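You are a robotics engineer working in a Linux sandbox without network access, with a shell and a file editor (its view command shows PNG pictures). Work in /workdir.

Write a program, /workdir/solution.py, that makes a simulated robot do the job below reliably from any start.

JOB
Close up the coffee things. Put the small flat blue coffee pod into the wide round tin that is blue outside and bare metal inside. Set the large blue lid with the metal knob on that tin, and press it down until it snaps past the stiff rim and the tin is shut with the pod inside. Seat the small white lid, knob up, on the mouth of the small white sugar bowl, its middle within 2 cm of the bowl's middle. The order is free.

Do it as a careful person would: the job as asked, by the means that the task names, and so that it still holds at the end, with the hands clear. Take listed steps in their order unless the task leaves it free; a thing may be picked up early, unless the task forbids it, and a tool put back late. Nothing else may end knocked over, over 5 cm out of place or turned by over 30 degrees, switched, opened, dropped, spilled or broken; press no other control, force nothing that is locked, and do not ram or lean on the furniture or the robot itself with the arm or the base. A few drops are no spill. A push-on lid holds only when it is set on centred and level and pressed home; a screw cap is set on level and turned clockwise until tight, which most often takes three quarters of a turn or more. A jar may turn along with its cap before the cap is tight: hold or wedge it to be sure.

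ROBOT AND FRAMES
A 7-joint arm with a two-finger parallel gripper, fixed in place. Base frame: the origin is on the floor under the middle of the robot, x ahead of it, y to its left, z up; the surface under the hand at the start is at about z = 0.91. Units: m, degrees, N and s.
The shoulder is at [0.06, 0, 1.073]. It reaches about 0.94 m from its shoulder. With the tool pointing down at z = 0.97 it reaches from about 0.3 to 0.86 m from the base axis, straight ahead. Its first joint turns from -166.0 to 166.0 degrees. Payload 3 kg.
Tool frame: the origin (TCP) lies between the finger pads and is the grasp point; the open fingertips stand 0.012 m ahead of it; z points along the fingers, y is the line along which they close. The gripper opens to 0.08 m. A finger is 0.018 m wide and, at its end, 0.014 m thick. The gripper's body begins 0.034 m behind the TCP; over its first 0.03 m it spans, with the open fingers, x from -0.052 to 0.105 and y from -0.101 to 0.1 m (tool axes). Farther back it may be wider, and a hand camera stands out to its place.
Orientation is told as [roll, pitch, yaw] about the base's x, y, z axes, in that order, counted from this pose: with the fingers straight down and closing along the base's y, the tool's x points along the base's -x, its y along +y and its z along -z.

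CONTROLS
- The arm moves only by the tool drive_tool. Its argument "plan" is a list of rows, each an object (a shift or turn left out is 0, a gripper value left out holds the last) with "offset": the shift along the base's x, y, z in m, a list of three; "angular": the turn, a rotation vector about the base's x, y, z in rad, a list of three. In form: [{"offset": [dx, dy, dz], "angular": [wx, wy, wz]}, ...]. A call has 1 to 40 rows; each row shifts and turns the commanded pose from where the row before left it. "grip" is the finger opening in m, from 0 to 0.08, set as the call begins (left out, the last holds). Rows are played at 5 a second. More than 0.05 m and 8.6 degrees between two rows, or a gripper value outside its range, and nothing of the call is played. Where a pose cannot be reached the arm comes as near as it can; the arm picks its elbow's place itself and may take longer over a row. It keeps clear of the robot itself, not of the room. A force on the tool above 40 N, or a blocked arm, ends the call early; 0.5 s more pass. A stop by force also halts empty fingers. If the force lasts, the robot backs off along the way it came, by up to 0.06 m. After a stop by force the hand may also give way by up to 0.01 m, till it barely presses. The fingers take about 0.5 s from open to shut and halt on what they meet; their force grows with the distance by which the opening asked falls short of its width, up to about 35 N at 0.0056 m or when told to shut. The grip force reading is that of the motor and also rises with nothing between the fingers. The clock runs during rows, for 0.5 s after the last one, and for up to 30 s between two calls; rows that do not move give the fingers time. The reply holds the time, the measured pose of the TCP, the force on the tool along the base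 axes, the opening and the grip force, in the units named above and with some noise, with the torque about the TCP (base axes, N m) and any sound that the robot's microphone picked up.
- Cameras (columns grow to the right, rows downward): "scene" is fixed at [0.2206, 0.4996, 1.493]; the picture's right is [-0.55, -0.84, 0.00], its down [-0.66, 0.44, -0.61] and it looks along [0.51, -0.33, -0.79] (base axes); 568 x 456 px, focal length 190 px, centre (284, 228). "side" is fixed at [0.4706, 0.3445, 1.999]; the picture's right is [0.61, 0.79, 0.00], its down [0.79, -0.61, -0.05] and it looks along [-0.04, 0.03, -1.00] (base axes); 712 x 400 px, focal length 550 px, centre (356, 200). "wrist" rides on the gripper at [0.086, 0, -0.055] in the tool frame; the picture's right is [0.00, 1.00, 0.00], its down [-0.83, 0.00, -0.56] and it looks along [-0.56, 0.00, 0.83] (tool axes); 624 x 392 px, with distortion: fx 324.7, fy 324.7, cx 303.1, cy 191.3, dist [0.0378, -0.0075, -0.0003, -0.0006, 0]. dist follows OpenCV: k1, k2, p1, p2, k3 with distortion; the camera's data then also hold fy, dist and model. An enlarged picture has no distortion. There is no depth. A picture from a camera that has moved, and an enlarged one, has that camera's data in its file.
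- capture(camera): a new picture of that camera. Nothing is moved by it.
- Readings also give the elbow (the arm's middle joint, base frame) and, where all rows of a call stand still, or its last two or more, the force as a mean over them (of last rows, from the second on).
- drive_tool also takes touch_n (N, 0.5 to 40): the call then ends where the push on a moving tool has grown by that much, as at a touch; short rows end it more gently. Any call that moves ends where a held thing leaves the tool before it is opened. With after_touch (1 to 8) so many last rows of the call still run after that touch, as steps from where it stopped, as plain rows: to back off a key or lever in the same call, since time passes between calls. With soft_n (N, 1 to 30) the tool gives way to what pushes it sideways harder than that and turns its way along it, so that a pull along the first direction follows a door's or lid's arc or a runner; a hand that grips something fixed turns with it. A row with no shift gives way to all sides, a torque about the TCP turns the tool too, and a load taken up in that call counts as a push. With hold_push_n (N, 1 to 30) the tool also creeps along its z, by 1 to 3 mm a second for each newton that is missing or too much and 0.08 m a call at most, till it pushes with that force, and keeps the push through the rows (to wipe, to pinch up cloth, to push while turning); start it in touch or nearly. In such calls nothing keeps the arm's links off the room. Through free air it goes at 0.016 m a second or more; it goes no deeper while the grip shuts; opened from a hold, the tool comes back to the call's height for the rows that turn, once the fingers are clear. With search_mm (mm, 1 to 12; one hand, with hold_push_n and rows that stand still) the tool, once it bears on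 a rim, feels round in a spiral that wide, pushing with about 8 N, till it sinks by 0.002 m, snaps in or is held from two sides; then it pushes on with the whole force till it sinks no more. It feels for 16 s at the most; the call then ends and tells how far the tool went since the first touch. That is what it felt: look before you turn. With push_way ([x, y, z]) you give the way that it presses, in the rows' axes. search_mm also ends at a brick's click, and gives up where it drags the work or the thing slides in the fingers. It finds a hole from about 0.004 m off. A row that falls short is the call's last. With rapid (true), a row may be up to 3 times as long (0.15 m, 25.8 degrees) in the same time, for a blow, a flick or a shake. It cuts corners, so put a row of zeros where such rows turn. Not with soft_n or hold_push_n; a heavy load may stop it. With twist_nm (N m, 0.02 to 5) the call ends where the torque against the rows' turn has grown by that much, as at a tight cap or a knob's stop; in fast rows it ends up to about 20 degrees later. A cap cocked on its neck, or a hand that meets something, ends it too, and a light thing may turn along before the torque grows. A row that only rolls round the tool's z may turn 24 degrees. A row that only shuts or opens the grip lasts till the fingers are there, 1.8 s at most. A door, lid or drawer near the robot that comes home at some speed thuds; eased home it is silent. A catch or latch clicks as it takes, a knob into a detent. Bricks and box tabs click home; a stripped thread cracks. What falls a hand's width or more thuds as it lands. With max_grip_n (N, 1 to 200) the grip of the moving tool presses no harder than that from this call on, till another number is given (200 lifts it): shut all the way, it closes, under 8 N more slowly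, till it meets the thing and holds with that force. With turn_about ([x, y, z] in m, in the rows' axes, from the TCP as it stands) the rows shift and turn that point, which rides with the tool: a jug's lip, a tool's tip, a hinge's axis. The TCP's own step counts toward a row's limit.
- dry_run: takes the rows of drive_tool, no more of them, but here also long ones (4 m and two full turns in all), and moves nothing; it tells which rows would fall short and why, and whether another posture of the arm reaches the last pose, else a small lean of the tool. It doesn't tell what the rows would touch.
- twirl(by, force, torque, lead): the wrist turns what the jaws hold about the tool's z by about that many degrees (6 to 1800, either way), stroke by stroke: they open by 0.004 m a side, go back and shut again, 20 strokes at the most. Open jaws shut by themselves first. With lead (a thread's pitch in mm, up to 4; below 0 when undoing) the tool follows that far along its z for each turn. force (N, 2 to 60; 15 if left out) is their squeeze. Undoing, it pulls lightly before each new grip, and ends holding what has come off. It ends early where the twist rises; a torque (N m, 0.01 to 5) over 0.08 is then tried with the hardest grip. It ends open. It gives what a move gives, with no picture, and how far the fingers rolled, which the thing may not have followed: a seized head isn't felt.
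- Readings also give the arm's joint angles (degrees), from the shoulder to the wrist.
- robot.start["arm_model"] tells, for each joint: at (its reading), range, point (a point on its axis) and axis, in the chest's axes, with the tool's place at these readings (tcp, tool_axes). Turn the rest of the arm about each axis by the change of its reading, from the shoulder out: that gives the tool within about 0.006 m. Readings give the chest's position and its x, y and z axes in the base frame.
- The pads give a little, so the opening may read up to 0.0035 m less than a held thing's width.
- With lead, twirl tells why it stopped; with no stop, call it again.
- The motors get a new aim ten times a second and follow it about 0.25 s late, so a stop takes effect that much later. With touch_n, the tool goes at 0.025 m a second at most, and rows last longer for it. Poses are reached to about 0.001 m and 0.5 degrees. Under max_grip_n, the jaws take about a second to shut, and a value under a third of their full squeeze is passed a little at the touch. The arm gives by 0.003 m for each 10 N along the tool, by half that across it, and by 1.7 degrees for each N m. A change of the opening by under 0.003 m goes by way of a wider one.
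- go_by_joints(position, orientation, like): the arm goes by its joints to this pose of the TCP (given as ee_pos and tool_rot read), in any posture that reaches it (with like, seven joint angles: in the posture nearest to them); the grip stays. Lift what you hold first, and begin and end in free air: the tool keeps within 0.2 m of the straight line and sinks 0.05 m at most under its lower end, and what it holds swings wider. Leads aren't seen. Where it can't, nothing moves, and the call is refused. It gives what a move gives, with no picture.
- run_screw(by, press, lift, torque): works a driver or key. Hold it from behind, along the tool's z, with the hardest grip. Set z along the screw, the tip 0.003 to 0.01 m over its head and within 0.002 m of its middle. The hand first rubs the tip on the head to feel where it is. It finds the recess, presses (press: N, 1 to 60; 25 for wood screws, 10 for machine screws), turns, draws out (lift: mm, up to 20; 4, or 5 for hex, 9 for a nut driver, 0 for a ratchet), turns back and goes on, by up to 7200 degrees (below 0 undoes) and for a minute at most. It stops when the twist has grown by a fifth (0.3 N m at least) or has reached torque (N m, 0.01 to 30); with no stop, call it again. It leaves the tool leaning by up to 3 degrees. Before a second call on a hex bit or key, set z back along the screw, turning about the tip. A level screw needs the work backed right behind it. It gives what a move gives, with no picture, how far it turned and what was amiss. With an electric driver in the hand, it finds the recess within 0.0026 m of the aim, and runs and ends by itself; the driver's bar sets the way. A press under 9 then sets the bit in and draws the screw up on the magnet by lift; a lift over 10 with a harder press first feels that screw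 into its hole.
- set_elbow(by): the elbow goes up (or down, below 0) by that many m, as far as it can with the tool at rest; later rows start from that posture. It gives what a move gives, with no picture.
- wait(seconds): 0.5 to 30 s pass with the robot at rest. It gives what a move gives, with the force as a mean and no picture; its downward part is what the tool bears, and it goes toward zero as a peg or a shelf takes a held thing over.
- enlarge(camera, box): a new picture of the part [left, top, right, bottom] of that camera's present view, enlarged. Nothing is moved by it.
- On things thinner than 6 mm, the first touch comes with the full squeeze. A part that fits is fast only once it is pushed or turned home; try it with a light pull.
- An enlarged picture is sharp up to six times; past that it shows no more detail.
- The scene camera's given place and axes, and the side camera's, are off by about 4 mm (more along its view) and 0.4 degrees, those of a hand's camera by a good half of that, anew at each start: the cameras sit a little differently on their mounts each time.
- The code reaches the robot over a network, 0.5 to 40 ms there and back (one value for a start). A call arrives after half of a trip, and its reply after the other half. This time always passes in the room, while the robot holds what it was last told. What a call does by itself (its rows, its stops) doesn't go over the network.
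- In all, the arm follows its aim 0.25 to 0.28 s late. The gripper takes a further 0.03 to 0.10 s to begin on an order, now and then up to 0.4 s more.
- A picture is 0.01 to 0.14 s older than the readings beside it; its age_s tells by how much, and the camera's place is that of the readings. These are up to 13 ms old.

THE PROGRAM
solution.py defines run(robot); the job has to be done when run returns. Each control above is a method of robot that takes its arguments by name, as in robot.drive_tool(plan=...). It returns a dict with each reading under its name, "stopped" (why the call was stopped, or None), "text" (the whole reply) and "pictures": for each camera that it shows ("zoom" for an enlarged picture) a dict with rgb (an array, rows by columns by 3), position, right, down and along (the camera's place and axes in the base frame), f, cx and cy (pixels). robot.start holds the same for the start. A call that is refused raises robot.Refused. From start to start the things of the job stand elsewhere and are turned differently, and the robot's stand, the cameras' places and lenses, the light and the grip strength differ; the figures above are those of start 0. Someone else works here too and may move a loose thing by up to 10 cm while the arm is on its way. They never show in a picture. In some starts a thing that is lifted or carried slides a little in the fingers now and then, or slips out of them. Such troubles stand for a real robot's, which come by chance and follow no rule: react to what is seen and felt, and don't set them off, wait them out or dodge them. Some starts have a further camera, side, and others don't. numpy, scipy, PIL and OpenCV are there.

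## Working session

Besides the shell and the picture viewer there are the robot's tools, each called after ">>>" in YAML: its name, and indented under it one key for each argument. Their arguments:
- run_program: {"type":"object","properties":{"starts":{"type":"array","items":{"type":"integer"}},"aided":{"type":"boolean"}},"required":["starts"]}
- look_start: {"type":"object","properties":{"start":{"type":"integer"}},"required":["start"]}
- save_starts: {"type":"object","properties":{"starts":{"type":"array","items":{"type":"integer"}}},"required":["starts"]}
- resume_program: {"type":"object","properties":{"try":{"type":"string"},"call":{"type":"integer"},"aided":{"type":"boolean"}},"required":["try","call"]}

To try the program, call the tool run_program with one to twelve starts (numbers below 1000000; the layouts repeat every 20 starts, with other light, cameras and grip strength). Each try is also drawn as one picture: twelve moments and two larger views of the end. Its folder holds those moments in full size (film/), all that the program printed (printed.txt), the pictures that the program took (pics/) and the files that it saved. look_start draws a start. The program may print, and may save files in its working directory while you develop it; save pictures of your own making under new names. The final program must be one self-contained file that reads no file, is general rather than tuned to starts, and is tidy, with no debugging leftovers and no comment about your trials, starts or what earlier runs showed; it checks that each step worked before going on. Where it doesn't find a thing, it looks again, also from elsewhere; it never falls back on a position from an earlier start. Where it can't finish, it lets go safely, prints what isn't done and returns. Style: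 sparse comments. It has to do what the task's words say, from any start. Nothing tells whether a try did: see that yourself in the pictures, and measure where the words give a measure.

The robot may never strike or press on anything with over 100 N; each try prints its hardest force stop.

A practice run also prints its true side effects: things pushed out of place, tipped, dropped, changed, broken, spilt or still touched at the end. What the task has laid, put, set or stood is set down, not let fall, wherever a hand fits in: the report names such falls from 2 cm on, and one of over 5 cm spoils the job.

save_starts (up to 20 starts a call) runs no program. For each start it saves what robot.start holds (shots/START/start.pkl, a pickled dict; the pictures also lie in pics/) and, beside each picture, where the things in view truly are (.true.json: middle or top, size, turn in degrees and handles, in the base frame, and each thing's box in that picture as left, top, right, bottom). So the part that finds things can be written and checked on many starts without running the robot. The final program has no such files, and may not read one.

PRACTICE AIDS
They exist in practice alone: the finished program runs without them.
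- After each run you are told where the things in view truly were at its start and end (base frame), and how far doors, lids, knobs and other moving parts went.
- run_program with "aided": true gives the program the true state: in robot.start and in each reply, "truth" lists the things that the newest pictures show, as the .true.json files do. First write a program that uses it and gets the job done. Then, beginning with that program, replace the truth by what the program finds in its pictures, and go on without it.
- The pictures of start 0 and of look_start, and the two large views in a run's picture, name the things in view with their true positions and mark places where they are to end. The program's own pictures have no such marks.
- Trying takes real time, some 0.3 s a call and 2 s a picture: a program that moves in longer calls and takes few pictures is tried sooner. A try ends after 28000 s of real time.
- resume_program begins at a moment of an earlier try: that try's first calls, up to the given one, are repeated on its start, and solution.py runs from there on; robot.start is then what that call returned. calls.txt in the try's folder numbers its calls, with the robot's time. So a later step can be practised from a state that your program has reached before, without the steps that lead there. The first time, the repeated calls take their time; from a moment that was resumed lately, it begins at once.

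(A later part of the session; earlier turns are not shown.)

```bash
cd /workdir && cat build.sh && wc -l src/*.py && cat src/a_vision.py
```

```text
#!/bin/bash
# build.sh final | dev [options: noside,lean,cock,drop,near]
cd /workdir; cat src/a_vision.py src/b_arm.py src/c_job.py > solution.py
if [ "$1" != final ]; then printf "\n_OPT = '%s'\n" "$2" >> solution.py; cat src/z_dev.py >> solution.py; fi
python3 -c "import solution"
  216 src/a_vision.py
  157 src/b_arm.py
  592 src/c_job.py
  102 src/z_dev.py
 1067 total
"""Puts the pod into the tin, snaps the blue lid on the tin and seats the sugar bowl's lid."""
from dataclasses import dataclass
from itertools import product

import cv2
import numpy as np
from scipy.optimize import least_squares
from scipy.spatial.transform import Rotation

UP = np.array([0.0, 0.0, 1.0])
TURN = np.linspace(0, 2 * np.pi, 72, endpoint=False)
RING = np.c_[np.cos(TURN), np.sin(TURN), 0 * TURN]

POD, TIN, BLUE_LID, BOWL, WHITE_LID = "pod", "tin", "blue lid", "bowl", "white lid"

# The circles that bound each round thing in a picture: (radius, height over its foot).
OUTLINE = {
    POD: [(0.0217, 0.003), (0.0220, 0.005), (0.0190, 0.0095)],
    TIN: [(0.0978, 0.0015), (0.0983, 0.0842)],
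    BLUE_LID: [(0.0997, 0.0), (0.1000, 0.0132), (0.0991, 0.0152)],
    BOWL: [(0.0299, 0.001), (0.0434, 0.028), (0.0446, 0.035), (0.0393, 0.0645)],
    WHITE_LID: [(0.0394, 0.0076), (0.0391, 0.0095)],
}
RADIUS = {POD: 0.021, TIN: 0.098, BLUE_LID: 0.101, BOWL: 0.045, WHITE_LID: 0.039}
HEIGHT = {POD: 0.010, TIN: 0.085, BLUE_LID: 0.034, BOWL: 0.065, WHITE_LID: 0.036}

# The ways in which a fit may change a pose, each row as long as a likely change.
ANY_POSE = np.diag([0.05, 0.05, 0.02, 0.2, 0.2])
ANY_HEIGHT, ON_LEVEL = ANY_POSE[:3], ANY_POSE[:2]


def upright(tilt):
    return Rotation.from_rotvec([tilt[0], tilt[1], 0.0]).as_matrix()


def placed(points, pose):
    """Points of a thing whose pose is its foot's x, y, z and its tilts about x and y."""
    return points @ upright(pose[3:]).T + pose[:3]


class View:
    """A picture with its camera; mount is a shift and turn that corrects the camera's place."""

    def __init__(self, picture, mount=None, hidden=()):
        self.mount = np.zeros(6) if mount is None else mount
        self.origin = np.asarray(picture["position"], float)
        self.axes = np.array([picture[k] for k in ("right", "down", "along")], float)
        self.focal = np.array([picture["f"], picture.get("fy", picture["f"])], float)
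        self.centre = np.array([picture["cx"], picture["cy"]], float) - 0.5
        self.dist = np.asarray(picture.get("dist", np.zeros(5)), float)
        self.rgb = cv2.GaussianBlur(np.asarray(picture["rgb"], np.float32), (0, 0), 0.7)
        self.open = np.ones(self.rgb.shape[:2], np.float32)
        for corners in hidden:
            cv2.fillConvexPoly(self.open, cv2.convexHull(self.project(corners).astype(np.int32)), 0)

    def local(self, points, mount=None):
        mount = self.mount if mount is None else mount
        local = (points - self.origin) @ self.axes.T
        return local + mount[:3] + np.cross(mount[3:], local)

    def project(self, points, mount=None):
        local = self.local(points, mount)
        depth = np.maximum(local[..., 2], 1e-3)
        x, y = local[..., 0] / depth, local[..., 1] / depth
        k1, k2, p1, p2, k3 = self.dist
        r2 = np.minimum(x * x + y * y, 2.5)
        gain, skew = 1 + r2 * (k1 + r2 * (k2 + r2 * k3)), 2 * np.clip(p1 * y + p2 * x, -0.05, 0.05)
        flat = np.stack([x * (gain + skew) + p2 * r2, y * (gain + skew) + p1 * r2], -1)
        return np.clip(flat * self.focal + self.centre, -9999, 9999)

    def sample(self, pixels):
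        """Colours at a table of pixels, and whether each is in open view."""
        pixels = pixels.astype(np.float32)
        return (cv2.remap(self.rgb, pixels, None, cv2.INTER_LINEAR),
                cv2.remap(self.open, pixels, None, cv2.INTER_LINEAR) > 0.99)

    def scale(self, point):
        return self.focal[0] / max(self.local(point)[2], 0.02)


def warmth(rgb):
    """About 0.5 on wood, 0 on white or metal and -0.4 on blue."""
    return (rgb[..., 0] - rgb[..., 2]) / (rgb[..., 0] + rgb[..., 2] + 12)


def is_wood(rgb):
    return warmth(rgb) > 0.3


def silhouette(view, kind, pose):
    """The thing's points that bound it in the view, their pixels and outward directions."""
    points = np.array([RING * r + UP * h for r, h in OUTLINE[kind]])
    pixels = view.project(placed(points, pose))
    along = (np.roll(pixels, -1, 1) - np.roll(pixels, 1, 1)).reshape(-1, 2)
    pixels = pixels.reshape(-1, 2)
    hull = cv2.convexHull(pixels.astype(np.float32), returnPoints=False)[:, 0]
    out = along[hull, ::-1] * [1, -1] / (np.linalg.norm(along[hull], axis=1, keepdims=True) + 1e-9)
    out *= np.sign(np.sum(out * (pixels[hull] - pixels.mean(0)), 1, keepdims=True))
    return points.reshape(-1, 3)[hull], pixels[hull], out


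@dataclass
class Edges:
    """Points of a thing's outline and the pixels at which a view shows them."""
    view: View
    points: np.ndarray
    pixels: np.ndarray
    out: np.ndarray
    testable: int
    in_all: int

    def misfit(self, pose, mount=None):
        return np.sum((self.view.project(placed(self.points, pose), mount) - self.pixels) * self.out, 1)


@dataclass
class Sighting:
    """A fitted pose, with the share on edges of the testable outline and of the whole outline."""
    pose: np.ndarray
    match: float
    support: float


def trace(view, kind, pose, reach):
    points, pixels, out = silhouette(view, kind, pose)
    steps = np.arange(-reach - 3, reach + 3.01, 0.5)
    rgb, seen = view.sample(pixels[:, None] + steps[:, None] * out[:, None])
    warm = cv2.blur(warmth(rgb), (3, 1))
    inner, outer = warm[:, 2:-10], warm[:, 10:-2]
    chroma = cv2.GaussianBlur(rgb[..., 0] - rgb[..., 2], (7, 1), 1.2)
    slope = chroma[:, 2:] - chroma[:, :-2]
    before, here, after = slope[:, 4:-6], slope[:, 5:-5], slope[:, 6:-4]
    peak = (here >= before) & (here > after) & seen[:, :-12] & seen[:, 12:]
    merit = np.where(peak & (inner < 0.3) & (outer - inner > 0.1), here, 0)
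    merit = merit / (1 + (steps[6:-6] / reach) ** 2)
    at = np.arange(len(points)), merit.argmax(1)
    shift = steps[6:-6][at[1]] + 0.25 * (after - before)[at] / np.maximum((2 * here - before - after)[at], 1e-6)
    found = merit[at] > 0
    middle = len(steps) // 2
    testable = seen[:, middle] & (found | is_wood(rgb[:, middle + 8]))
    return Edges(view, points[found], (pixels + shift[:, None] * out)[found], out[found], testable.sum(), len(points))


def fit(views, kind, guess, slack=0.012, freedom=ON_LEVEL):
    """Lays the thing's outline on the edges within slack of the guess."""
    pose, change = np.array(guess, float), np.zeros(len(freedom))
    for share in (1, 0.5, 0.2, 0):
        reach = np.clip(share * slack * views[0].scale(pose[:3]), 2.5, 40)
        edges = [trace(view, kind, pose, reach) for view in views]
        if sum(len(e.points) for e in edges) < 8:
            return Sighting(pose, 0.0, 0.0)

        def misfit(trial):
            return np.concatenate([e.misfit(trial) for e in edges])

        error = misfit(pose)
        slopes = np.array([misfit(pose + d) - error for d in 1e-3 * freedom]).T / 1e-3
        for spread in reach * np.array([1, 0.5, 0.25, 0.2]):
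            weighted = slopes.T / (1 + (error / spread) ** 2) ** 2
            change -= np.linalg.solve(weighted @ slopes + np.eye(len(change)), weighted @ error + change)
            pose = guess + change @ freedom
            error = misfit(pose)
    on_edge = np.sum(np.abs(error) < max(1.0, 0.0012 * views[0].scale(pose[:3])))
    return Sighting(pose, on_edge / sum(e.testable for e in edges), on_edge / sum(e.in_all for e in edges))


def has_colour(kind, rgb):
    warm = warmth(rgb)
    return warm < -0.06 if kind in (POD, BLUE_LID) else (warm > -0.12) & (warm < 0.26)


def looks_right(view, kind, pose):
    radius, height = OUTLINE[kind][-1]
    rings = np.array([RING * radius * share + UP * height for share in (0.45, 0.6, 0.72, 0.92, 1.35)])
    rgb, seen = view.sample(view.project(placed(rings, pose)))
    if seen.sum(1).min() < 8:
        return False
    if has_colour(kind, rgb[:4][seen[:4]]).mean() < {POD: 0.35, BLUE_LID: 0.6}.get(kind, 0.8):
        return False
    middle, rim, around = rgb[1:3, :, 1][seen[1:3]], rgb[3, :, 1][seen[3]], np.median(rgb[4, :, 1][seen[4]])
    if kind == TIN:
        return np.percentile(rim, 25) < 1.2 * around
    if kind == BOWL:
        return np.percentile(middle, 35) < 0.85 * np.median(rim)
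    if kind == WHITE_LID:
        return np.percentile(middle, 35) > 0.85 * np.median(rim) and np.median(rim) > 0.9 * around
    return True


def candidates(view, kind, level, centre, span, count=4):
    """Places on a level where a disc of the thing's size and colour shows."""
    radius, height = OUTLINE[kind][-1] if kind == TIN else max(OUTLINE[kind])
    cell = radius / 6
    ticks = np.arange(-span - 2 * radius, span + 2 * radius, cell)
    x, y = np.meshgrid(centre[0] + ticks, centre[1] + ticks)
    rgb, seen = view.sample(view.project(np.stack([x, y, 0 * x + level + height], -1)))
    layers = np.dstack([has_colour(kind, rgb) & seen, seen]).astype(np.float32)
    apart = np.hypot(*np.mgrid[-10:11, -10:11])
    inside, outside = (cv2.filter2D(layers, -1, np.float32(m / m.sum()))
                       for m in (apart < 5.5, (apart > 6.8) & (apart < 9.5)))
    score = inside[..., 0] / (inside[..., 1] + 0.1) - (outside[..., 0] + 0.05) / (outside[..., 1] + 0.05)
    score[np.hypot(x - centre[0], y - centre[1]) > span] = 0
    for _ in range(count):
        at = np.unravel_index(score.argmax(), score.shape)
        if score[at] < 0.22:
            return
        yield np.array([x[at], y[at], level, 0, 0])
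        score[np.hypot(x - x[at], y - y[at]) < 1.5 * radius] = 0


def detect(view, kind, level, centre, span, freedom=ON_LEVEL):
    """The best sighting of the thing standing on a level within span of centre, if any."""
    rough = [fit([view], kind, guess, 0.3 * RADIUS[kind] + 0.002) for guess in candidates(view, kind, level, centre, span)]
    found = [fit([view], kind, s.pose, 0.008, freedom) for s in rough]
    found = [s for s in found if s.match > 0.5 and s.support > 0.3 and looks_right(view, kind, s.pose)]
    return max(found, key=lambda s: s.match + s.support, default=None)
```

```bash
cd /workdir && cat src/b_arm.py src/z_dev.py
```

```text
SHOULDER = np.array([0.06, 0.0, 1.073])
WRIST_BACK, WRIST_ASIDE, ARM_LENGTH = 0.207, 0.088, 0.714


class Trouble(Exception):
    """A step did not work."""


def tool_axes(pose):
    """A tool pose is x, y, z, roll, pitch, yaw."""
    return Rotation.from_euler("xyz", pose[3:], degrees=True).as_matrix() @ np.diag([-1.0, 1.0, -1.0])


def on_tool(points, pose):
    return points @ tool_axes(pose).T + pose[:3]


def bearing(point):
    return np.degrees(np.arctan2(point[1], point[0]))


def apart(a, b):
    return np.linalg.norm(np.asarray(a)[..., :2] - np.asarray(b)[..., :2], axis=-1)


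def at_height(pose, z):
    return np.r_[pose[:2], z, pose[3:]]


def lowered(pose, depth):
    return at_height(pose, pose[2] - depth)


def backed_off(pose, gap):
    return np.r_[on_tool(-gap * UP, pose), pose[3:]]


def spare_reach(pose):
    """How much farther the wrist could go from the shoulder before the elbow is nearly straight."""
    along = tool_axes(pose)[:, 2]
    flange = pose[:3] - WRIST_BACK * along - SHOULDER
    return ARM_LENGTH - np.hypot(flange @ along, np.linalg.norm(np.cross(flange, along)) - WRIST_ASIDE)


def row(here, there):
    turn = Rotation.from_matrix(tool_axes(there) @ tool_axes(here).T).as_rotvec()
    return {"offset": (there[:3] - here[:3]).tolist(), "angular": turn.tolist()}


class Arm:
    REST = {"offset": [0.0, 0.0, 0.0]}

    def __init__(self, robot):
        self.robot, self.reading = robot, robot.start
        self.held_width = None
        self.snapped = False

    @property
    def pose(self):
        pose = np.r_[self.reading["ee_pos"], self.reading["tool_rot"]]
        least = bearing(pose) - 135  # yaw counts on through the wrist's range, without a jump
        pose[5] = (pose[5] - least) % 360 + least
        return pose

    @property
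    def width(self):
        return self.reading["grip_width"]

    def bulk(self):
        """Corners of the spaces that the forearm and the wrist fill."""
        ball = 0.06 * np.vstack([np.roll(RING[::9], axis, 1) for axis in range(3)])
        joints = [np.array(self.reading["elbow"]), *on_tool(np.outer([-WRIST_BACK - 0.05, -0.1], UP), self.pose)]
        return [np.vstack([a + ball, b + ball]) for a, b in zip(joints, joints[1:])]

    def call(self, control, **arguments):
        try:
            self.reading = getattr(self.robot, control)(**arguments)
        except self.robot.Refused as refusal:
            raise Trouble(f"{control} was refused: {refusal}") from refusal
        heard = str(self.reading.get("heard", ""))
        if "snap" in heard or "pop" in heard:
            self.snapped = heard.rfind("snap") > heard.rfind("pop")
        if self.held_width and self.width < 0.7 * self.held_width:
            self.held_width = None
            raise Trouble("it slipped out of the fingers")

    def rows(self, path, step):
        poses = [self.pose]
        for there in path:
            change = there - poses[-1]
            count = max(np.linalg.norm(change[:3]) / step, np.abs(change[3:]).sum() / 8, 1)
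            poses += list(np.linspace(poses[-1], there, int(np.ceil(count)) + 1)[1:])
        return list(map(row, poses, poses[1:]))

    def reaches(self, path):
        if min(map(spare_reach, path)) < 0:
            return False
        rows = list(map(row, [self.pose] + path, path))
        try:
            return "every row is in reach" in self.robot.dry_run(plan=rows)["text"]
        except self.robot.Refused:
            return False

    def play(self, rows, **options):
        """Plays rows and tells whether a touch ended them."""
        for first in range(0, len(rows), 40):
            self.call("drive_tool", plan=rows[first:first + 40], **options)
            stopped = self.reading["stopped"]
            if stopped and "as much as was asked" in stopped:
                return True
            if stopped:
                raise Trouble(stopped)
            if "out of reach" in self.reading["text"]:
                raise Trouble("the arm fell short")
        return False

    def move(self, path, step=0.045, **options):
        if self.play(self.rows(path, step), **options):
            raise Trouble("the hand met something")

    def feel(self, pose, force=3.0, step=0.002):
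        return self.play(self.rows([pose], step), touch_n=force)

    def settle(self, pose, within=0.0007):
        for _ in range(6):
            error = pose[:3] - self.pose[:3]
            if np.abs(error).max() < within:
                return
            self.move([np.r_[self.pose[:3] + 0.7 * error, self.pose[3:]]], 0.004)

    def rise(self, z):
        if self.pose[2] < z - 0.003:
            self.move([at_height(self.pose, z)], 0.03)

    def grip(self, width):
        self.held_width = None
        self.play([self.REST] * 3, grip=float(min(width, 0.08)))

    def swing(self, goal, clear):
        """A path round the base to the goal that crosses at or above the clear height."""
        ends = [at_height(p, max(p[2], clear)) for p in (self.pose, goal)]
        count = max(apart(*ends) / 0.085, np.abs(ends[1] - ends[0])[3:].sum() / 23, 1)
        path = np.linspace(*ends, int(np.ceil(count)) + 1)
        radius, angle = np.linspace(*[(np.hypot(*p[:2]), np.radians(bearing(p))) for p in ends], len(path)).T
        path[:, 0], path[:, 1] = radius * np.cos(angle), radius * np.sin(angle)
        return list(path[int(self.pose[2] > clear - 0.005):]) + ([goal] if goal[2] < clear else [])

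    def straighten(self, clear):
        """Brings an elbow that has wandered to one side back over the arm."""
        joints = self.reading["joint angles"]
        if abs(joints[2]) > 40:
            self.rise(clear + 0.06)
            like = [bearing(self.pose), joints[1], 0, joints[3], 0, joints[5], joints[6]]
            self.call("go_by_joints", position=self.reading["ee_pos"], orientation=self.reading["tool_rot"],
                      like=[float(angle) for angle in like])


# ---- development wrapper
import pickle as _pk, time as _time, traceback as _tb
_N={'decaf pod':'pod','biscuit tin':'tin','lid':'blue lid','sugar bowl':'bowl','sugar bowl lid':'white lid'}
_T={}; _L=[]; _S={'t':0}
class _Spy:
    def __init__(s,r):
        s.r=r; s.start=dict(r.start); s.Refused=r.Refused; s.n=0; s.note(r.start)
        if 'noside' in _OPT: s.start['pictures']={k:v for k,v in r.start['pictures'].items() if k!='side'}
    def note(s,o):
        for t in o.get('truth',[]):
            if t['name'] in _N: _T[_N[t['name']]]=t
    def __getattr__(s,name):
        def f(**kw):
            o=getattr(s.r,name)(**kw); s.n+=1; s.note(o)
            known=('text','pictures','truth','chest axes','chest position','elbow','joint angles',"joints allow a turn about the tool's z of",'time_s','ee_pos','tool_rot','wrist_force','mean force','torque','grip_width','grasp_force','stopped')
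            ex={k[:30]:str(v)[:110] for k,v in o.items() if k not in known}
            if 'ee_pos' in o:
                _S['t']=o['time_s']
                _L.append(f"  {s.n} {name[:5]} n{len(kw.get('plan',[]))} {({k:v for k,v in kw.items() if k!='plan'}) or ''} t{o['time_s']} {o['ee_pos']} {o['tool_rot']} F{o.get('mean force',o['wrist_force'])[2]} g{o['grip_width']} J{np.round(o['joint angles']).astype(int).tolist()} {ex or ''}".replace(', ',','))
            elif name!='dry_run' or 'every row' not in o['text']: _L.append(f"  {s.n} {name} {o['text'][:110] if name=='dry_run' else ''}")
            return o
        return f
def _r(v,k=4):
    if isinstance(v,np.ndarray): return np.round(v,k).tolist()
    if isinstance(v,Sighting): return (_r(v.pose),round(float(v.match),2),round(float(v.support),2))
    if isinstance(v,(float,np.floating)): return round(float(v),k)
    return v if isinstance(v,(str,bool,int,np.bool_,type(None))) else '.'
def _err(kind,pose):
    if kind not in _T or pose is None: return ''
    return f"err{np.round((placed(UP*HEIGHT[kind]/2,pose)-_T[kind]['centre'])*1e3,1).tolist()} tilt {np.degrees(np.linalg.norm(pose[3:])):.1f}/{_T[kind].get('tilt')}"
def _wrap(cls,name):
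    f=getattr(cls,name,None)
    if f is None: return
    def g(self,*a,**k):
        hk=self.hold.kind if getattr(self,'hold',None) else None
        try: o=f(self,*a,**k)
        except Trouble as e: _L.append(f"* t{_S['t']} {name}{[_r(x) for x in a if isinstance(x,str)]} TROUBLE {e}"); raise
        x=''
        if a and isinstance(a[0],str) and isinstance(o,np.ndarray) and len(o)==5: x=_err(a[0],o)
        if name=='lid_slide' and o is not None: x=hk+' '+_err(hk,self.held_pose(o))
        if name=='perched': x=str(_r(self.poses[a[0]]))+_err(a[0],self.poses[a[0]])
        if name=='moved':
            if not o: return o
            x=' '.join(q+_err(q,p) for q in o for p in [self.poses[q]])
        if name=='tin_floor': x=str(np.round(np.array(o)*1e4,2))
        if name=='calibrate': x=f'{_r(self.mount*1e3,1)} {self.level:.4f}'
        if name=='pod_slide' and POD in _T: x=f"true {self.arm.pose[2]-_T[POD]['centre'][2]+0.005-self.hold.hang:.4f}"
        if name in('centre_lid','let_go','check_lid') and _T:
            kk=hk or a[0]; x=f"{[(_T[q]['centre'],_T[q].get('tilt')) for q in (kk,VESSEL[kk]) if q in _T]}"
        _L.append(f"* t{_S['t']} {name}{[_r(x) for x in a if isinstance(x,str)]} -> {_r(o)} {x}".replace(', ',',')); return o
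    setattr(cls,name,g)
for _n in ('locate','calibrate','perched','moved','tin_floor','confirm','confirm_tin'): _wrap(Eyes,_n)
for _n in ('pick','pod_slide','lid_slide','press','lower_lid','let_go','stow_pod','shut_tin','press_home','cover_bowl','put_down','recover','check_lid'): _wrap(Job,_n)
_once=set()
def _first(k):
    if k in _once: return False
    _once.add(k); return True
if 'lean' in _OPT:
    _sr=spare_reach
    def spare_reach(p): return -1 if abs(p[5])+abs(p[4])+abs(p[3])==0 else _sr(p)
if 'cock' in _OPT or 'drop' in _OPT:
    _ll=Job.lower_lid
    def _l2(self,rim):
        k=self.hold.kind
        if not _first(k): return _ll(self,rim)
        rs=np.random.RandomState(int(rim[0]*1e6)%99991)
        if 'cock' in _OPT:
            a=rs.uniform(0,6.28); d=rs.uniform(0.0035,0.007)*np.array([np.cos(a),np.sin(a),0])
        else:
            d=self.poses[k][:3]-rim; d[2]=0; d*=rs.uniform(0.2,1.3 if k==BLUE_LID else 0.7)*RADIUS[k]/np.linalg.norm(d)
        _L.append(f'* MISHAP {k} {_r(d)}')
        p=np.r_[rim+d+UP*(self.hold.hang+0.008),self.arm.pose[3:]]; self.arm.move([p],0.02); self.arm.settle(p)
        if 'cock' in _OPT:
            self.arm.feel(lowered(p,0.03),4); self.poses[k]=np.r_[rim[:2],self.eyes.level+SEAT[k],0,0]
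        else:
            self.arm.grip(0.08); raise Trouble('dev mishap')
    Job.lower_lid=_l2
if 'near' in _OPT:
    _pk0=Job.pick
    def _p2(self,k,*a):
        _pk0(self,k,*a)
        if k!=BLUE_LID and _first(k):
            t=self.poses[TIN]; d=self.arm.pose[:2]-t[:2]; d/=np.linalg.norm(d)
            gap=np.random.RandomState(int(t[0]*1e6)%99991).uniform(0.008,0.03)
            place=np.r_[t[:2]+d*(RADIUS[TIN]+RADIUS[k]+gap),t[2],0,0]; _L.append(f'* MISHAP {k} gap {gap:.3f}')
            self.put_down(); self.arm.rise(self.eyes.clear); self.eyes.locate(k); _pk0(self,k,35)
            self.free_places=lambda: (p for p,_ in self.grasps(k,place,[35]))
            self.put_down(); del self.free_places
            self.arm.move([backed_off(self.arm.pose,0.06)]); raise Trouble('dev mishap')
    Job.pick=_p2
_run=run
def run(robot):
    t=_time.process_time()
    try: _run(_Spy(robot))
    except Exception: _L.append('* '+_tb.format_exc()); print(_tb.format_exc()[-600:])
    _L.append(f'* cpu {_time.process_time()-t:.1f}')
    open('log.txt','w').write('\n'.join(_L)+'\n')
_print=print
def print(s):
    if not str(s).startswith('Done'): _print(s)
```

```bash
cd /workdir && cat src/c_job.py
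```

```text
FINGERTIP = 0.012
PALM = 0.034
GRIP_HEIGHT = {POD: 0.0128, BLUE_LID: 0.032, WHITE_LID: 0.0315}
GRIP_WIDTH = {POD: 0.041, BLUE_LID: 0.020, WHITE_LID: 0.019}
OPENING = {kind: width + 0.021 for kind, width in GRIP_WIDTH.items()}
SEAT = {BLUE_LID: 0.070, WHITE_LID: 0.058}  # a lid's foot over the counter, once in place
SUNK = {BLUE_LID: 0.004, WHITE_LID: 0.002}  # the least by which it is then under the rim
PLATE = {BLUE_LID: 0.0186, WHITE_LID: 0.0157}  # its height beside the knob
VESSEL = {POD: TIN, BLUE_LID: TIN, WHITE_LID: BOWL}
LOOK_FROM = {POD: 0.23, TIN: 0.33, BLUE_LID: 0.28, BOWL: 0.22, WHITE_LID: 0.22}

# The underside of the gripper's body and of its camera, in the tool frame.
HAND = np.array([(x, y, -PALM) for x in (-0.03, 0, 0.03) for y in np.linspace(-0.103, 0.103, 11)]
                + [(x, y, -0.043) for x in (-0.053, 0.06, 0.083, 0.106) for y in (-0.024, 0, 0.024)])


def finger_corners(width, side, pad=0.004):
    return np.array([(x, side * (width / 2 + y), z) for x in (-0.009 - pad, 0.009 + pad)
                     for y, z in ((-pad, FINGERTIP + pad), (0.014 + pad, FINGERTIP + pad),
                                  (-pad, -0.04), (0.03 + pad, -0.04))])


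def strain(places):
    """How far places lie outside the ring round the shoulder in which the arm works freely."""
    return np.maximum(np.abs(apart(places, SHOULDER) - 0.515) - 0.215, 0)


class Eyes:
    """Finds the things and keeps their poses."""

    def __init__(self, robot, arm):
        self.robot, self.arm = robot, arm
        self.level = 0.91
        self.mount = np.zeros(6)
        self.height_doubt = 0.03
        self.poses = {}
        self.last_view = None
        pictures = robot.start["pictures"]
        self.fixed = {name: View(picture) for name, picture in pictures.items() if name != "wrist"}
        wrist, axes = pictures["wrist"], tool_axes(arm.pose)
        self.camera = (wrist["position"] - arm.pose[:3]) @ axes
        self.gaze = (0.99 * np.asarray(wrist["along"]) - 0.14 * np.asarray(wrist["down"])) @ axes

    @property
    def clear(self):
        return self.level + 0.135

    def look(self, hidden=()):
        fingers = [on_tool(finger_corners(self.arm.width, side), self.arm.pose) for side in (-1, 1)]
        picture = self.robot.capture(camera="wrist")["pictures"]["wrist"]
        self.last_view = View(picture, self.mount, fingers + list(hidden))
        return self.last_view

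    def look_at(self, point, distance, turn=0.0, pitch=15.0):
        """Aims the hand camera at a point, as steeply as the arm's reach allows."""
        self.arm.straighten(self.clear)
        for lean in (0, 10, 20, 30, 40, -12):
            pose = np.array([0, 0, 0, -lean * np.sin(np.radians(turn)), pitch - lean * np.cos(np.radians(turn)),
                             bearing(point) + turn])
            pose[:3] = point[:3] - on_tool(self.camera + distance * self.gaze, pose)
            path = self.arm.swing(at_height(pose, max(pose[2], self.clear)), self.clear)
            if self.arm.reaches(path):
                self.arm.move(path + [path[-1]], grip=0.08)
                return self.look()
        return None

    def look_at_thing(self, kind, pose, turn=0.0, pitch=15.0):
        return self.look_at(pose[:3] + UP * HEIGHT[kind] / 2, LOOK_FROM[kind], turn, pitch)

    def look_round(self, kind):
        sides = ((-85, -10), (0, -15), (85, -10), (175, 15))
        views = [self.look_at_thing(kind, self.poses[kind], turn, pitch) for turn, pitch in sides]
        return [view for view in views if view]

    def best_place(self, views, kind, centre=SHOULDER, span=0.9):
        found = [s for s in (detect(view, kind, self.level, centre, span) for view in views) if s]
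        return max(found, key=lambda s: s.support).pose if found else None

    def fixed_views(self, centre, span):
        """Enlarged pictures of a part of the counter from the cameras in the room."""
        views, arm = [], self.arm.bulk()
        for name, view in self.fixed.items():
            pixels = view.project(RING * span + np.r_[centre[:2], self.level])
            size = view.open.shape[::-1]
            low, high = np.clip(pixels.min(0) - 15, 0, size), np.clip(pixels.max(0) + 15, 0, size)
            if min(high - low) > 30:
                box = [int(v) for v in (*low, *high)]
                views.append(View(self.robot.enlarge(camera=name, box=box)["pictures"]["zoom"], hidden=arm))
        return views

    def middle(self):
        return np.median(list(self.poses.values()), 0) if self.poses else self.arm.pose

    def moved(self, handled):
        """The other things in whose place the room's cameras show bare counter; new places are noted."""
        views, moved = self.fixed_views(self.middle(), 0.45), []
        for kind, pose in self.poses.items():
            top = np.array([RING * r + UP * OUTLINE[kind][-1][1] for r in np.linspace(0.005, RADIUS[kind] - 0.022, 5)])
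            samples = [view.sample(view.project(placed(top, pose))) for view in views]
            if kind not in (handled, POD) and any(np.mean(is_wood(rgb) & seen) > 0.1 for rgb, seen in samples):
                moved.append(kind)
                place = self.best_place(views, kind, pose, 0.13)
                if place is not None:
                    self.poses[kind] = place
        return moved

    def on_counter(self, kind):
        return self.poses[kind][2] < self.level + 0.003

    def leads(self, kind):
        """Places where the thing may be, from ever wider searches."""
        if kind in self.poses:
            yield self.poses[kind]
        centre = self.poses.get(kind, self.middle())
        for span in (0.3, 0.6):
            yield self.best_place(self.fixed_views(centre, span), kind, centre, span)
        for turn in (0, 35, -35, 70, -70, -105):
            angle = np.radians(np.clip(bearing(centre) + turn, -80, 80))
            for radius, pitch in ((0.45, 15), (0.72, 0)):
                point = np.array([radius * np.cos(angle), radius * np.sin(angle), self.level])
                view = self.look_at(point, 0.47, pitch=pitch)
                if view:
                    yield self.best_place([view], kind)

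    def recognise(self, view, kind, near):
        """The pose of the thing, if the view shows it standing on the counter."""
        seen = detect(view, kind, self.level, near, 0.2, ANY_HEIGHT)
        if not seen or abs(seen.pose[2] - self.level) > self.height_doubt * (2.5 if kind == POD else 1):
            return None
        ray = seen.pose[:3] + UP * max(OUTLINE[kind])[1] - view.origin
        return np.r_[seen.pose[:3] + ray * (self.level - seen.pose[2]) / ray[2], 0, 0]

    def locate(self, kind):
        for pose in self.leads(kind):
            for _ in range(3):
                view = None if pose is None else self.look_at_thing(kind, pose)
                if view is None:
                    break
                aim, pose = pose, self.recognise(view, kind, pose)
                if pose is not None and apart(aim, pose) < 0.035:
                    self.poses[kind] = pose
                    return pose
        raise Trouble(f"the {kind} is not to be found")

    def perched(self, kind):
        """Looks for a lid that lies tilted or on another thing, and notes its pose."""
        near = self.poses[kind]
        view = self.look_at_thing(kind, near)
        if view is None or self.recognise(view, kind, near) is not None:
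            return False
        views = [view] + self.look_round(kind)
        tilts = np.vstack([[0, 0], 0.45 * RING[::12, :2]])
        found = [fit(views, kind, np.r_[guess[:3], tilt], 0.3 * RADIUS[kind], ANY_POSE)
                 for height in (0.02, 0.05, 0.07, 0.09)
                 for guess in candidates(view, kind, self.level + height, near, 0.13, 2) for tilt in tilts]
        found = [s for s in found if s.match > 0.6 and s.support > 0.3 and looks_right(view, kind, s.pose)]
        if found:
            self.poses[kind] = max(found, key=lambda s: s.support).pose
        return bool(found) and not self.on_counter(kind)

    def confirm(self, kind, hidden=(), within=0.004):
        """Makes sure that the hand camera shows the thing where it should be."""
        seen = fit([self.look(hidden)], kind, self.poses[kind], 1.5 * within)
        if seen.match < 0.4 or apart(seen.pose, self.poses[kind]) > within:
            raise Trouble(f"the {kind} is not where it should be")

    def tin_floor(self, view):
        """The areas of the tin's floor on which a view shows blue, and on which it shows wood."""
        floor = np.array([RING * r for r in np.arange(0.003, 0.092, 0.002)])
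        middle = self.poses[TIN][:3] + UP * HEIGHT[POD]
        rgb, seen = view.sample(view.project(middle + floor))
        eye = view.origin - middle
        at_mouth = floor + (eye - floor) * (HEIGHT[TIN] - HEIGHT[POD]) / eye[2]
        areas = seen * (apart(at_mouth, UP) < 0.092) * apart(floor, UP) * 0.002 * TURN[1]
        return areas[warmth(rgb) < -0.2].sum(), areas[is_wood(rgb)].sum()

    def pod_in_tin(self, view):
        blue, wood = np.array(self.tin_floor(view)) / (np.pi * RADIUS[POD] ** 2)
        return 0.15 < blue < 2 and wood < 0.5

    def confirm_tin(self, hidden):
        """As confirm, from close over the tin, where its rim may have no contrast."""
        view = self.look(hidden)
        seen = fit([view], TIN, self.poses[TIN], 0.008)
        if sum(self.tin_floor(view)) > 0.0004 or seen.support > 0.25 and apart(seen.pose, self.poses[TIN]) > 0.004:
            raise Trouble("the tin is not where it should be")

    def survey(self):
        for kind in OUTLINE:
            pose = self.best_place(self.fixed.values(), kind)
            if pose is not None:
                self.poses[kind] = pose
        views = []
        for kind in (TIN, BLUE_LID, POD, BOWL, WHITE_LID):
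            try:
                self.locate(kind)
                views.append(self.last_view)
                last = kind
            except Trouble as trouble:
                self.poses.pop(kind, None)
                print(trouble)
        if not views:
            raise Trouble("none of the things is to be found")
        for _ in range(2):
            if self.calibrate(views + self.look_round(last)):
                return
            self.locate(last)
            views = [self.last_view]
        raise Trouble("the hand camera's views do not agree")

    def calibrate(self, views):
        """Finds the hand camera's mounting error and the counter's height from views on all sides."""
        starts, edges = [], []
        for kind, pose in self.poses.items():
            seen = [(view, fit([view], kind, pose, freedom=ANY_HEIGHT)) for view in views]
            seen = [(view, s) for view, s in seen if s.match > 0.7 and s.support > 0.45
                    and np.linalg.norm(s.pose - pose) < 0.025 and looks_right(view, kind, s.pose)]
            if len(seen) > 1:
                edges += [(len(starts), trace(view, kind, s.pose, 2.5)) for view, s in seen]
                starts.append(pose[:2])
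        if len({id(e.view) for _, e in edges}) < 4:
            return False

        def misfits(x):
            places = x[7:].reshape(-1, 3)
            return [e.misfit(np.r_[places[i, :2], x[6], 0, 0], x[:6]) + 100 * places[i, 2] for i, e in edges]

        def residuals(x):
            return np.concatenate(misfits(x) + [x[:6] / 0.004, x[9::3] / 0.001])

        start = np.r_[self.mount, self.level, np.c_[starts, np.zeros(len(starts))].ravel()]
        x = least_squares(residuals, start, loss="soft_l1", f_scale=0.5, x_scale=1e-3, max_nfev=25).x
        if np.percentile([np.median(np.abs(m)) for m in misfits(x)], 75) > 0.8:
            return False
        self.mount, self.level, self.height_doubt = x[:6], x[6], 0.008
        for pose in self.poses.values():
            pose[2] = self.level
        return True


@dataclass
class Hold:
    """A thing in the fingers: how far the tool leans from its axis, and where its foot is from the TCP."""
    kind: str
    lean: float
    aside: float
    hang: float
    view: View
    bias: float = 0.0


class Job:
    TRIES = 7

    def __init__(self, robot):
        self.arm = Arm(robot)
        self.eyes = Eyes(robot, self.arm)
        self.poses = self.eyes.poses
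        self.counter = None
        self.obstacles = []
        self.baulked = []
        self.failures = 0
        self.hold = None

    def begin(self):
        self.eyes.survey()
        rims = np.vstack([RING[:, :2] * RADIUS[kind] + pose[:2] for kind, pose in self.poses.items()])
        self.counter = cv2.convexHull(rims.astype(np.float32))

    def others(self, kind):
        """Place, radius and top of each thing that may be in the way."""
        return self.obstacles + [(pose, RADIUS[k], pose[2] + HEIGHT[k]) for k, pose in self.poses.items() if k != kind]

    def off_counter(self, places, margin):
        """How far places lie outside the stretch of counter that the things stood on."""
        inside = [cv2.pointPolygonTest(self.counter, (float(x), float(y)), True) for x, y in places]
        return np.maximum(margin - np.array(inside), 0)

    def room(self, kind, pose):
        """The gap between other things and the hand, open round this one."""
        hand = on_tool(np.vstack([HAND] + [finger_corners(OPENING[kind], side, 0) for side in (-1, 1)]), pose)
        gaps = [np.maximum(apart(hand, place) - radius, hand[:, 2] - top).min()
                for place, radius, top in self.others(kind)]
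        return min(gaps + [hand[:len(HAND), 2].min() - self.eyes.level])

    def grasps(self, kind, thing, leans, handy=0.0):
        """Tool poses that grip the thing, with their leans, the roomiest and plainest first."""
        ranked = []
        for lean, turn in product(leans, range(-90, 181, 10)):
            centre = placed(UP * (GRIP_HEIGHT[kind] + 0.0001 * abs(lean)), thing)
            yaw = bearing(centre) + turn
            x, y, z = Rotation.from_euler("z", -yaw, degrees=True).apply(upright(thing[3:])[:, 2])
            pose = np.r_[centre, -np.degrees(np.arcsin(y)), np.degrees(np.arctan2(x, z)) + lean, yaw]
            room = self.room(kind, pose)
            cost = abs(turn - handy) / 20000 + abs(lean - leans[0]) / 500 - min(room, 0.025) + 30 * max(0.005 - room, 0)
            cost += 0.1 * sum(apart(pose, old) < 0.01 and np.all(np.abs(pose - old)[4:] < (6, 25))
                              for old in self.baulked)
            ranked.append((cost, pose, lean))
        return [entry[1:] for entry in sorted(ranked, key=lambda entry: entry[0])]

    def approach(self, kind, leans):
        """Brings the open fingers round the thing, watching that it stays where it was."""
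        arm, eyes = self.arm, self.eyes
        for grasp, lean in self.grasps(kind, self.poses[kind], leans):
            path = arm.swing(backed_off(grasp, 0.07), eyes.clear)
            if arm.reaches(path + [grasp]):
                break
        else:
            raise Trouble(f"the {kind} is out of reach")
        arm.move(path + [path[-1]], grip=OPENING[kind])
        if eyes.on_counter(kind):
            eyes.confirm(kind)
        if arm.feel(backed_off(grasp, 0.005), force=5, step=0.005):
            self.baulked.append(grasp)
            raise Trouble(f"the hand met something on its way to the {kind}")
        arm.settle(backed_off(grasp, 0.005))
        for other in eyes.moved(kind) if self.failures < 3 else ():
            arm.rise(eyes.clear)
            eyes.locate(other)
            raise Trouble(f"the {other} has been moved")
        if eyes.on_counter(kind):
            eyes.confirm(kind)
        return grasp, lean

    def pick(self, kind, wanted_lean=0):
        arm, eyes, thing = self.arm, self.eyes, self.poses[kind]
        grasp, lean = self.approach(kind, wanted_lean + np.array([0, -12, -24, 35]))
        if kind == POD:
            # The flat pod needs the fingertips right down at the counter, but not pressing on it.
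            if not arm.feel(backed_off(grasp, -0.006), step=0.001):
                raise Trouble("the counter is not under the pod")
            arm.settle(at_height(arm.pose, arm.pose[2] + 0.0008))
        elif not arm.feel(grasp):
            arm.settle(grasp)
        arm.grip(0.0)
        if abs(arm.width - GRIP_WIDTH[kind]) > 0.004:
            self.poses[kind] = np.r_[thing[:2], eyes.level, 0, 0]
            self.let_go(kind)
            raise Trouble(f"the fingers missed the {kind}")
        arm.held_width = arm.width
        aside, _, hang = (thing[:3] - arm.pose[:3]) @ tool_axes(arm.pose) @ upright([0, -np.radians(lean)])
        self.hold = Hold(kind, lean, aside, hang, eyes.look())
        if kind != POD:
            self.hold.bias = self.lid_slide(self.hold.view) or 0.0
        arm.move([backed_off(arm.pose, 0.02)], 0.01)
        if lean != wanted_lean or not eyes.on_counter(kind):
            raise Trouble(f"the {kind} lay badly and is put down for a better grip")

    def pod_slide(self):
        """How far the pod has slid in the fingers since they closed."""
        before, now = self.hold.view, self.eyes.look()
        top = placed(UP * HEIGHT[POD], self.held_pose())
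        (u, v), scale = now.project(top).astype(int), now.scale(top)
        wide, high, play = (int(scale * size) for size in (0.012, 0.009, 0.012))
        patch = before.rgb[v - high:v + high, u - wide:u + wide]
        around = now.rgb[v - high - play:v + high + 4, u - wide - 6:u + wide + 6]
        _, likeness, _, (_, row) = cv2.minMaxLoc(cv2.matchTemplate(around, patch, cv2.TM_CCOEFF_NORMED))
        return (play - row) / (0.85 * scale) if likeness > 0.3 else 0.0

    def held_pose(self, slide=0.0):
        axes = tool_axes(self.arm.pose) @ upright([0, -np.radians(self.hold.lean)])
        tilt = np.cross(UP, -axes[:, 2])[:2] / np.sinc(np.arccos(np.clip(-axes[2, 2], -1, 1)) / np.pi)
        return np.r_[self.arm.pose[:3] + axes @ [self.hold.aside, 0, self.hold.hang + slide], tilt]

    def held_bulk(self):
        """The space that the held thing may fill, so that it can be left out of a view."""
        rings = [RING * (RADIUS[self.hold.kind] + 0.003) + UP * h for h in (-0.005, 0.013)]
        return [placed(np.vstack(rings), self.held_pose())]

    def lid_slide(self, view):
        """How far the held lid has slid down in the fingers, if the view shows it hanging straight."""
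        freedom = (self.held_pose(0.005) - self.held_pose())[None]
        seen = max((fit([view], self.hold.kind, self.held_pose(slide), 0.005, freedom) for slide in (0, 0.005, 0.01)),
                   key=lambda s: s.match)
        return self.held_pose()[2] - seen.pose[2] - self.hold.bias if seen.match > 0.4 else None

    def route(self, goal):
        """A low path for the held thing that goes round other things where it can, else over them."""
        start, hold = self.arm.pose, self.hold
        share = np.linspace(0, 1, int(max(apart(start, goal) / 0.025, abs(goal[5] - start[5]) / 12)) + 2)[:, None]
        way = goal[:2] - start[:2]
        across = np.array([-way[1], way[0]]) / (np.linalg.norm(way) + 1e-6)
        others = self.others(hold.kind)

        def bent(bend):
            return start[:2] + share * way + bend * np.sin(np.pi * share) * across

        def cost(bend):
            places = bent(bend)
            over = sum(np.clip(radius + RADIUS[hold.kind] + 0.03 - apart(places, place), 0, 0.05).sum()
                       for place, radius, _ in others if min(apart(place, goal), apart(place, start)) > radius)
            return abs(bend) / 4 + over + 2 * np.sum(self.off_counter(places, 0.015) + strain(places))

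        places = bent(min(np.linspace(-0.14, 0.14, 15), key=cost))
        path = np.c_[places, 0 * places, 0 * share + hold.lean, start[5] + share * (goal[5] - start[5])]
        hands = np.array([on_tool(HAND, pose) for pose in path])
        z = np.full(len(path), self.eyes.level + hold.hang + 0.02)
        for place, radius, top in others:
            z = np.maximum(z, (apart(places, place) < radius + RADIUS[hold.kind] + 0.02) * (top + hold.hang + 0.022))
            z = np.maximum(z, np.max((apart(hands, place) < radius + 0.02) * (top - hands[..., 2] + 0.015), 1))
        path[:, 2] = np.max([z, np.r_[z[1:], goal[2]], np.r_[z[0], z[:-1]]], 0)
        return list(path)

    def let_go(self, kind):
        self.hold = None
        self.arm.grip(GRIP_WIDTH[kind] + 0.008 if kind == POD else OPENING[kind])

    def free_places(self):
        """Tool poses that stand the held thing on a free part of the counter, the nearest first."""
        here, kind = self.arm.pose, self.hold.kind
        places = here[:2] + np.mgrid[-0.36:0.37:0.015, -0.36:0.37:0.015].reshape(2, -1).T
        cost = apart(places, here) + 10 * (self.off_counter(places, RADIUS[kind]) + strain(places))
        for place, radius, _ in self.others(kind):
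            cost += 30 * np.maximum(radius + max(RADIUS[kind] + 0.025, 0.07) - apart(places, place), 0)
        for place in places[np.argsort(cost)[:30]]:
            thing = np.r_[place, self.eyes.level, 0, 0]
            for pose, _ in self.grasps(kind, thing, [self.hold.lean], here[5] - bearing(here))[:9:3]:
                if self.room(kind, pose) > 0.005:
                    yield pose

    def put_down(self):
        arm, kind = self.arm, self.hold.kind
        self.eyes.moved(kind)
        for goal in self.free_places():
            path = self.route(goal)
            if arm.reaches(path + [goal]):
                break
        else:
            raise Trouble(f"there is no room to put the {kind} down")
        arm.move(path, 0.03)
        if not arm.feel(lowered(goal, 0.008), step=0.003) or arm.pose[2] > goal[2] + 0.016:
            self.obstacles.append((goal, 0.03, arm.pose[2] - self.hold.hang))
            raise Trouble(f"there is no free counter under the {kind}")
        self.poses[kind] = np.r_[goal[:2], self.eyes.level, 0, 0]
        self.let_go(kind)

    def dips(self):
        """Tool poses low in the tin. The hand is wider than the tin, so it leans and dips one end in."""
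        tin = self.poses[TIN]
        first = 1 if bearing(self.poses.get(BLUE_LID, tin)) < bearing(tin) else -1
        for turn, side in product((20, 40, 0, 60, 80), (first, -first)):
            yaw = bearing(tin) - side * turn
            offset = Rotation.from_euler("z", yaw, degrees=True).apply([-0.012, side * 0.040, 0.034])
            yield np.r_[tin[:3] + offset, side * 22, 8, yaw]

    def stow_pod(self):
        self.eyes.locate(TIN)
        if not (self.failures and self.eyes.pod_in_tin(self.eyes.last_view)):
            self.lay_pod()
            if not self.eyes.pod_in_tin(self.eyes.look()):
                raise Trouble("the pod does not show in the tin")
        self.poses.pop(POD, None)

    def lay_pod(self):
        arm, eyes = self.arm, self.eyes
        for dip in self.dips():
            over = at_height(dip, eyes.clear)
            if arm.reaches(arm.swing(over, eyes.clear) + [dip]):
                break
        else:
            raise Trouble("the tin is out of reach")
        eyes.locate(POD)
        self.pick(POD)
        path = self.route(over)
        low = next(i for i, pose in enumerate(path) if pose[2] > eyes.level + HEIGHT[TIN])
        arm.move(path[:low], 0.04)
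        if self.failures < 3 and self.pod_slide() > 0.002:
            raise Trouble("the pod has slid in the fingers")
        for pose, share in zip(path[low:], np.linspace(0, 1, len(path) - low)):
            pose[3:5] = share * over[3:5]
            pose[2] = max(pose[2], over[2] - 0.015 * (1 - share))
        arm.move(path[low:], 0.045)
        eyes.confirm_tin(self.held_bulk())
        arm.move([at_height(dip, dip[2] + 0.025)], 0.03)
        if arm.feel(dip, step=0.005) and arm.pose[2] > dip[2] + 0.015:
            raise Trouble("the hand does not get into the tin")
        self.poses[POD] = np.r_[dip[:2], eyes.level, 0, 0]
        self.let_go(POD)
        arm.move([over, over], 0.02)

    def take_lid(self, kind):
        """Carries a lid to just over its vessel and gives the middle of that one's rim."""
        arm, eyes = self.arm, self.eyes
        if self.failures and kind in self.poses and (not eyes.on_counter(kind) or eyes.perched(kind)):
            self.pick(kind)
        rim = eyes.locate(VESSEL[kind])[:3] + UP * HEIGHT[VESSEL[kind]]
        lean = 0 if spare_reach(np.r_[rim + 0.065 * UP, 0, 0, 0]) > 0 else -12
        eyes.locate(kind)
        self.pick(kind, lean)
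        for turn in (arm.pose[5] - bearing(arm.pose), 0, 90, -80, 170):
            path = self.route(np.r_[rim + UP * (self.hold.hang + 0.022), 0, lean, bearing(rim) + turn])
            if arm.reaches(path + [lowered(path[-1], 0.04)]):
                arm.move(path + [path[-1]], 0.035)
                return rim
        raise Trouble(f"the {VESSEL[kind]} is out of reach")

    def lower_lid(self, rim):
        """Lowers the held lid until it bears, and checks that it has sunk past the rim."""
        arm, hold = self.arm, self.hold
        for aside in hold.aside + np.array([0, 0.003, -0.003]):
            over = np.r_[rim, 0, 0, arm.pose[5]]
            slide = max(self.lid_slide(self.eyes.look()) or 0, 0)
            over = np.r_[on_tool(-np.array([aside, 0, hold.hang + slide + 0.009]), over), 0, hold.lean, over[5]]
            if not arm.feel(over, force=4, step=0.005):
                arm.settle(over, 0.0005)
                touched = arm.feel(lowered(over, 0.03 + slide), force=4)
                slide = self.lid_slide(self.eyes.look())
                if touched and slide is not None and self.held_pose(slide)[2] < rim[2] - SUNK[hold.kind]:
                    self.poses[hold.kind] = np.r_[self.held_pose()[:2], self.eyes.level + SEAT[hold.kind], 0, 0]
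                    return
            arm.rise(arm.pose[2] + 0.03)
        raise Trouble(f"the {hold.kind} does not go on the {VESSEL[hold.kind]}")

    def press(self, kind, force):
        """Presses a lid with a fingertip on either side of its knob and tells how proud it stands."""
        arm, plate = self.arm, self.poses[kind][2] + PLATE[kind]
        above = at_height(arm.pose, plate + FINGERTIP + 0.014)
        arm.move([above], 0.01)
        if not arm.feel(lowered(above, 0.02 + 0.0007 * force), force):
            raise Trouble(f"the {kind} is not under the fingers")
        tips = on_tool(np.vstack([finger_corners(arm.width, side, 0) for side in (-1, 1)]), arm.pose)
        arm.move([above], 0.01)
        return tips[:, 2].min() - plate

    def check_lid(self, kind):
        seat = self.poses[kind]
        view = self.eyes.look_at_thing(kind, seat, pitch=25)
        seen = view and detect(view, kind, seat[2], seat, 0.03)
        if not seen or apart(seen.pose, self.poses[VESSEL[kind]]) > 0.012:
            raise Trouble(f"the {kind} does not show on the {VESSEL[kind]}")

    def shut_tin(self):
        self.lower_lid(self.take_lid(BLUE_LID))
        self.arm.feel(lowered(self.arm.pose, 0.02), force=15, step=0.005)
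        self.let_go(BLUE_LID)
        if not any(self.press(BLUE_LID, force) < 0.0045 and self.arm.snapped for force in (18, 30)):
            raise Trouble("the blue lid has not snapped shut")
        self.check_lid(BLUE_LID)

    def cover_bowl(self):
        rim = self.take_lid(WHITE_LID)
        self.eyes.confirm(BOWL, self.held_bulk())
        self.lower_lid(rim)
        self.let_go(WHITE_LID)
        if self.press(WHITE_LID, 3) > 0.0022:
            raise Trouble("the white lid stands proud of its seat")
        self.check_lid(WHITE_LID)

    def free_hand(self, anywhere):
        arm, hold = self.arm, self.hold
        if hold and not arm.held_width:
            self.poses[hold.kind] = np.r_[arm.pose[:2], self.eyes.level, 0, 0]
            self.hold = None
        elif hold and anywhere:
            arm.feel(at_height(arm.pose, self.eyes.level + hold.hang - 0.008), step=0.003)
            self.poses[hold.kind] = self.held_pose()
            self.let_go(hold.kind)
        elif hold:
            if abs(arm.pose[3]) > 10:
                arm.rise(self.eyes.clear)
            self.put_down()
        arm.rise(self.eyes.clear)

    def recover(self):
        """Sets down what the hand holds and lifts it clear."""
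        for anywhere in (False, False, False, True, True):
            try:
                return self.free_hand(anywhere)
            except Trouble as trouble:
                print(f"Freeing the hand: {trouble}")

    def manage(self, step):
        for self.failures in range(self.TRIES):
            try:
                step()
                return True
            except Trouble as trouble:
                print(f"Setback: {trouble}")
                self.recover()
        return False


def run(robot):
    job = Job(robot)
    ready = job.manage(job.begin)
    stowed = ready and job.manage(job.stow_pod)
    shut = stowed and job.manage(job.shut_tin)
    covered = ready and job.manage(job.cover_bowl)
    for part, done in (("pod in the tin", stowed), ("tin shut", shut), ("lid on the sugar bowl", covered)):
        print(f"{'Done' if done else 'NOT done'}: {part}")
```

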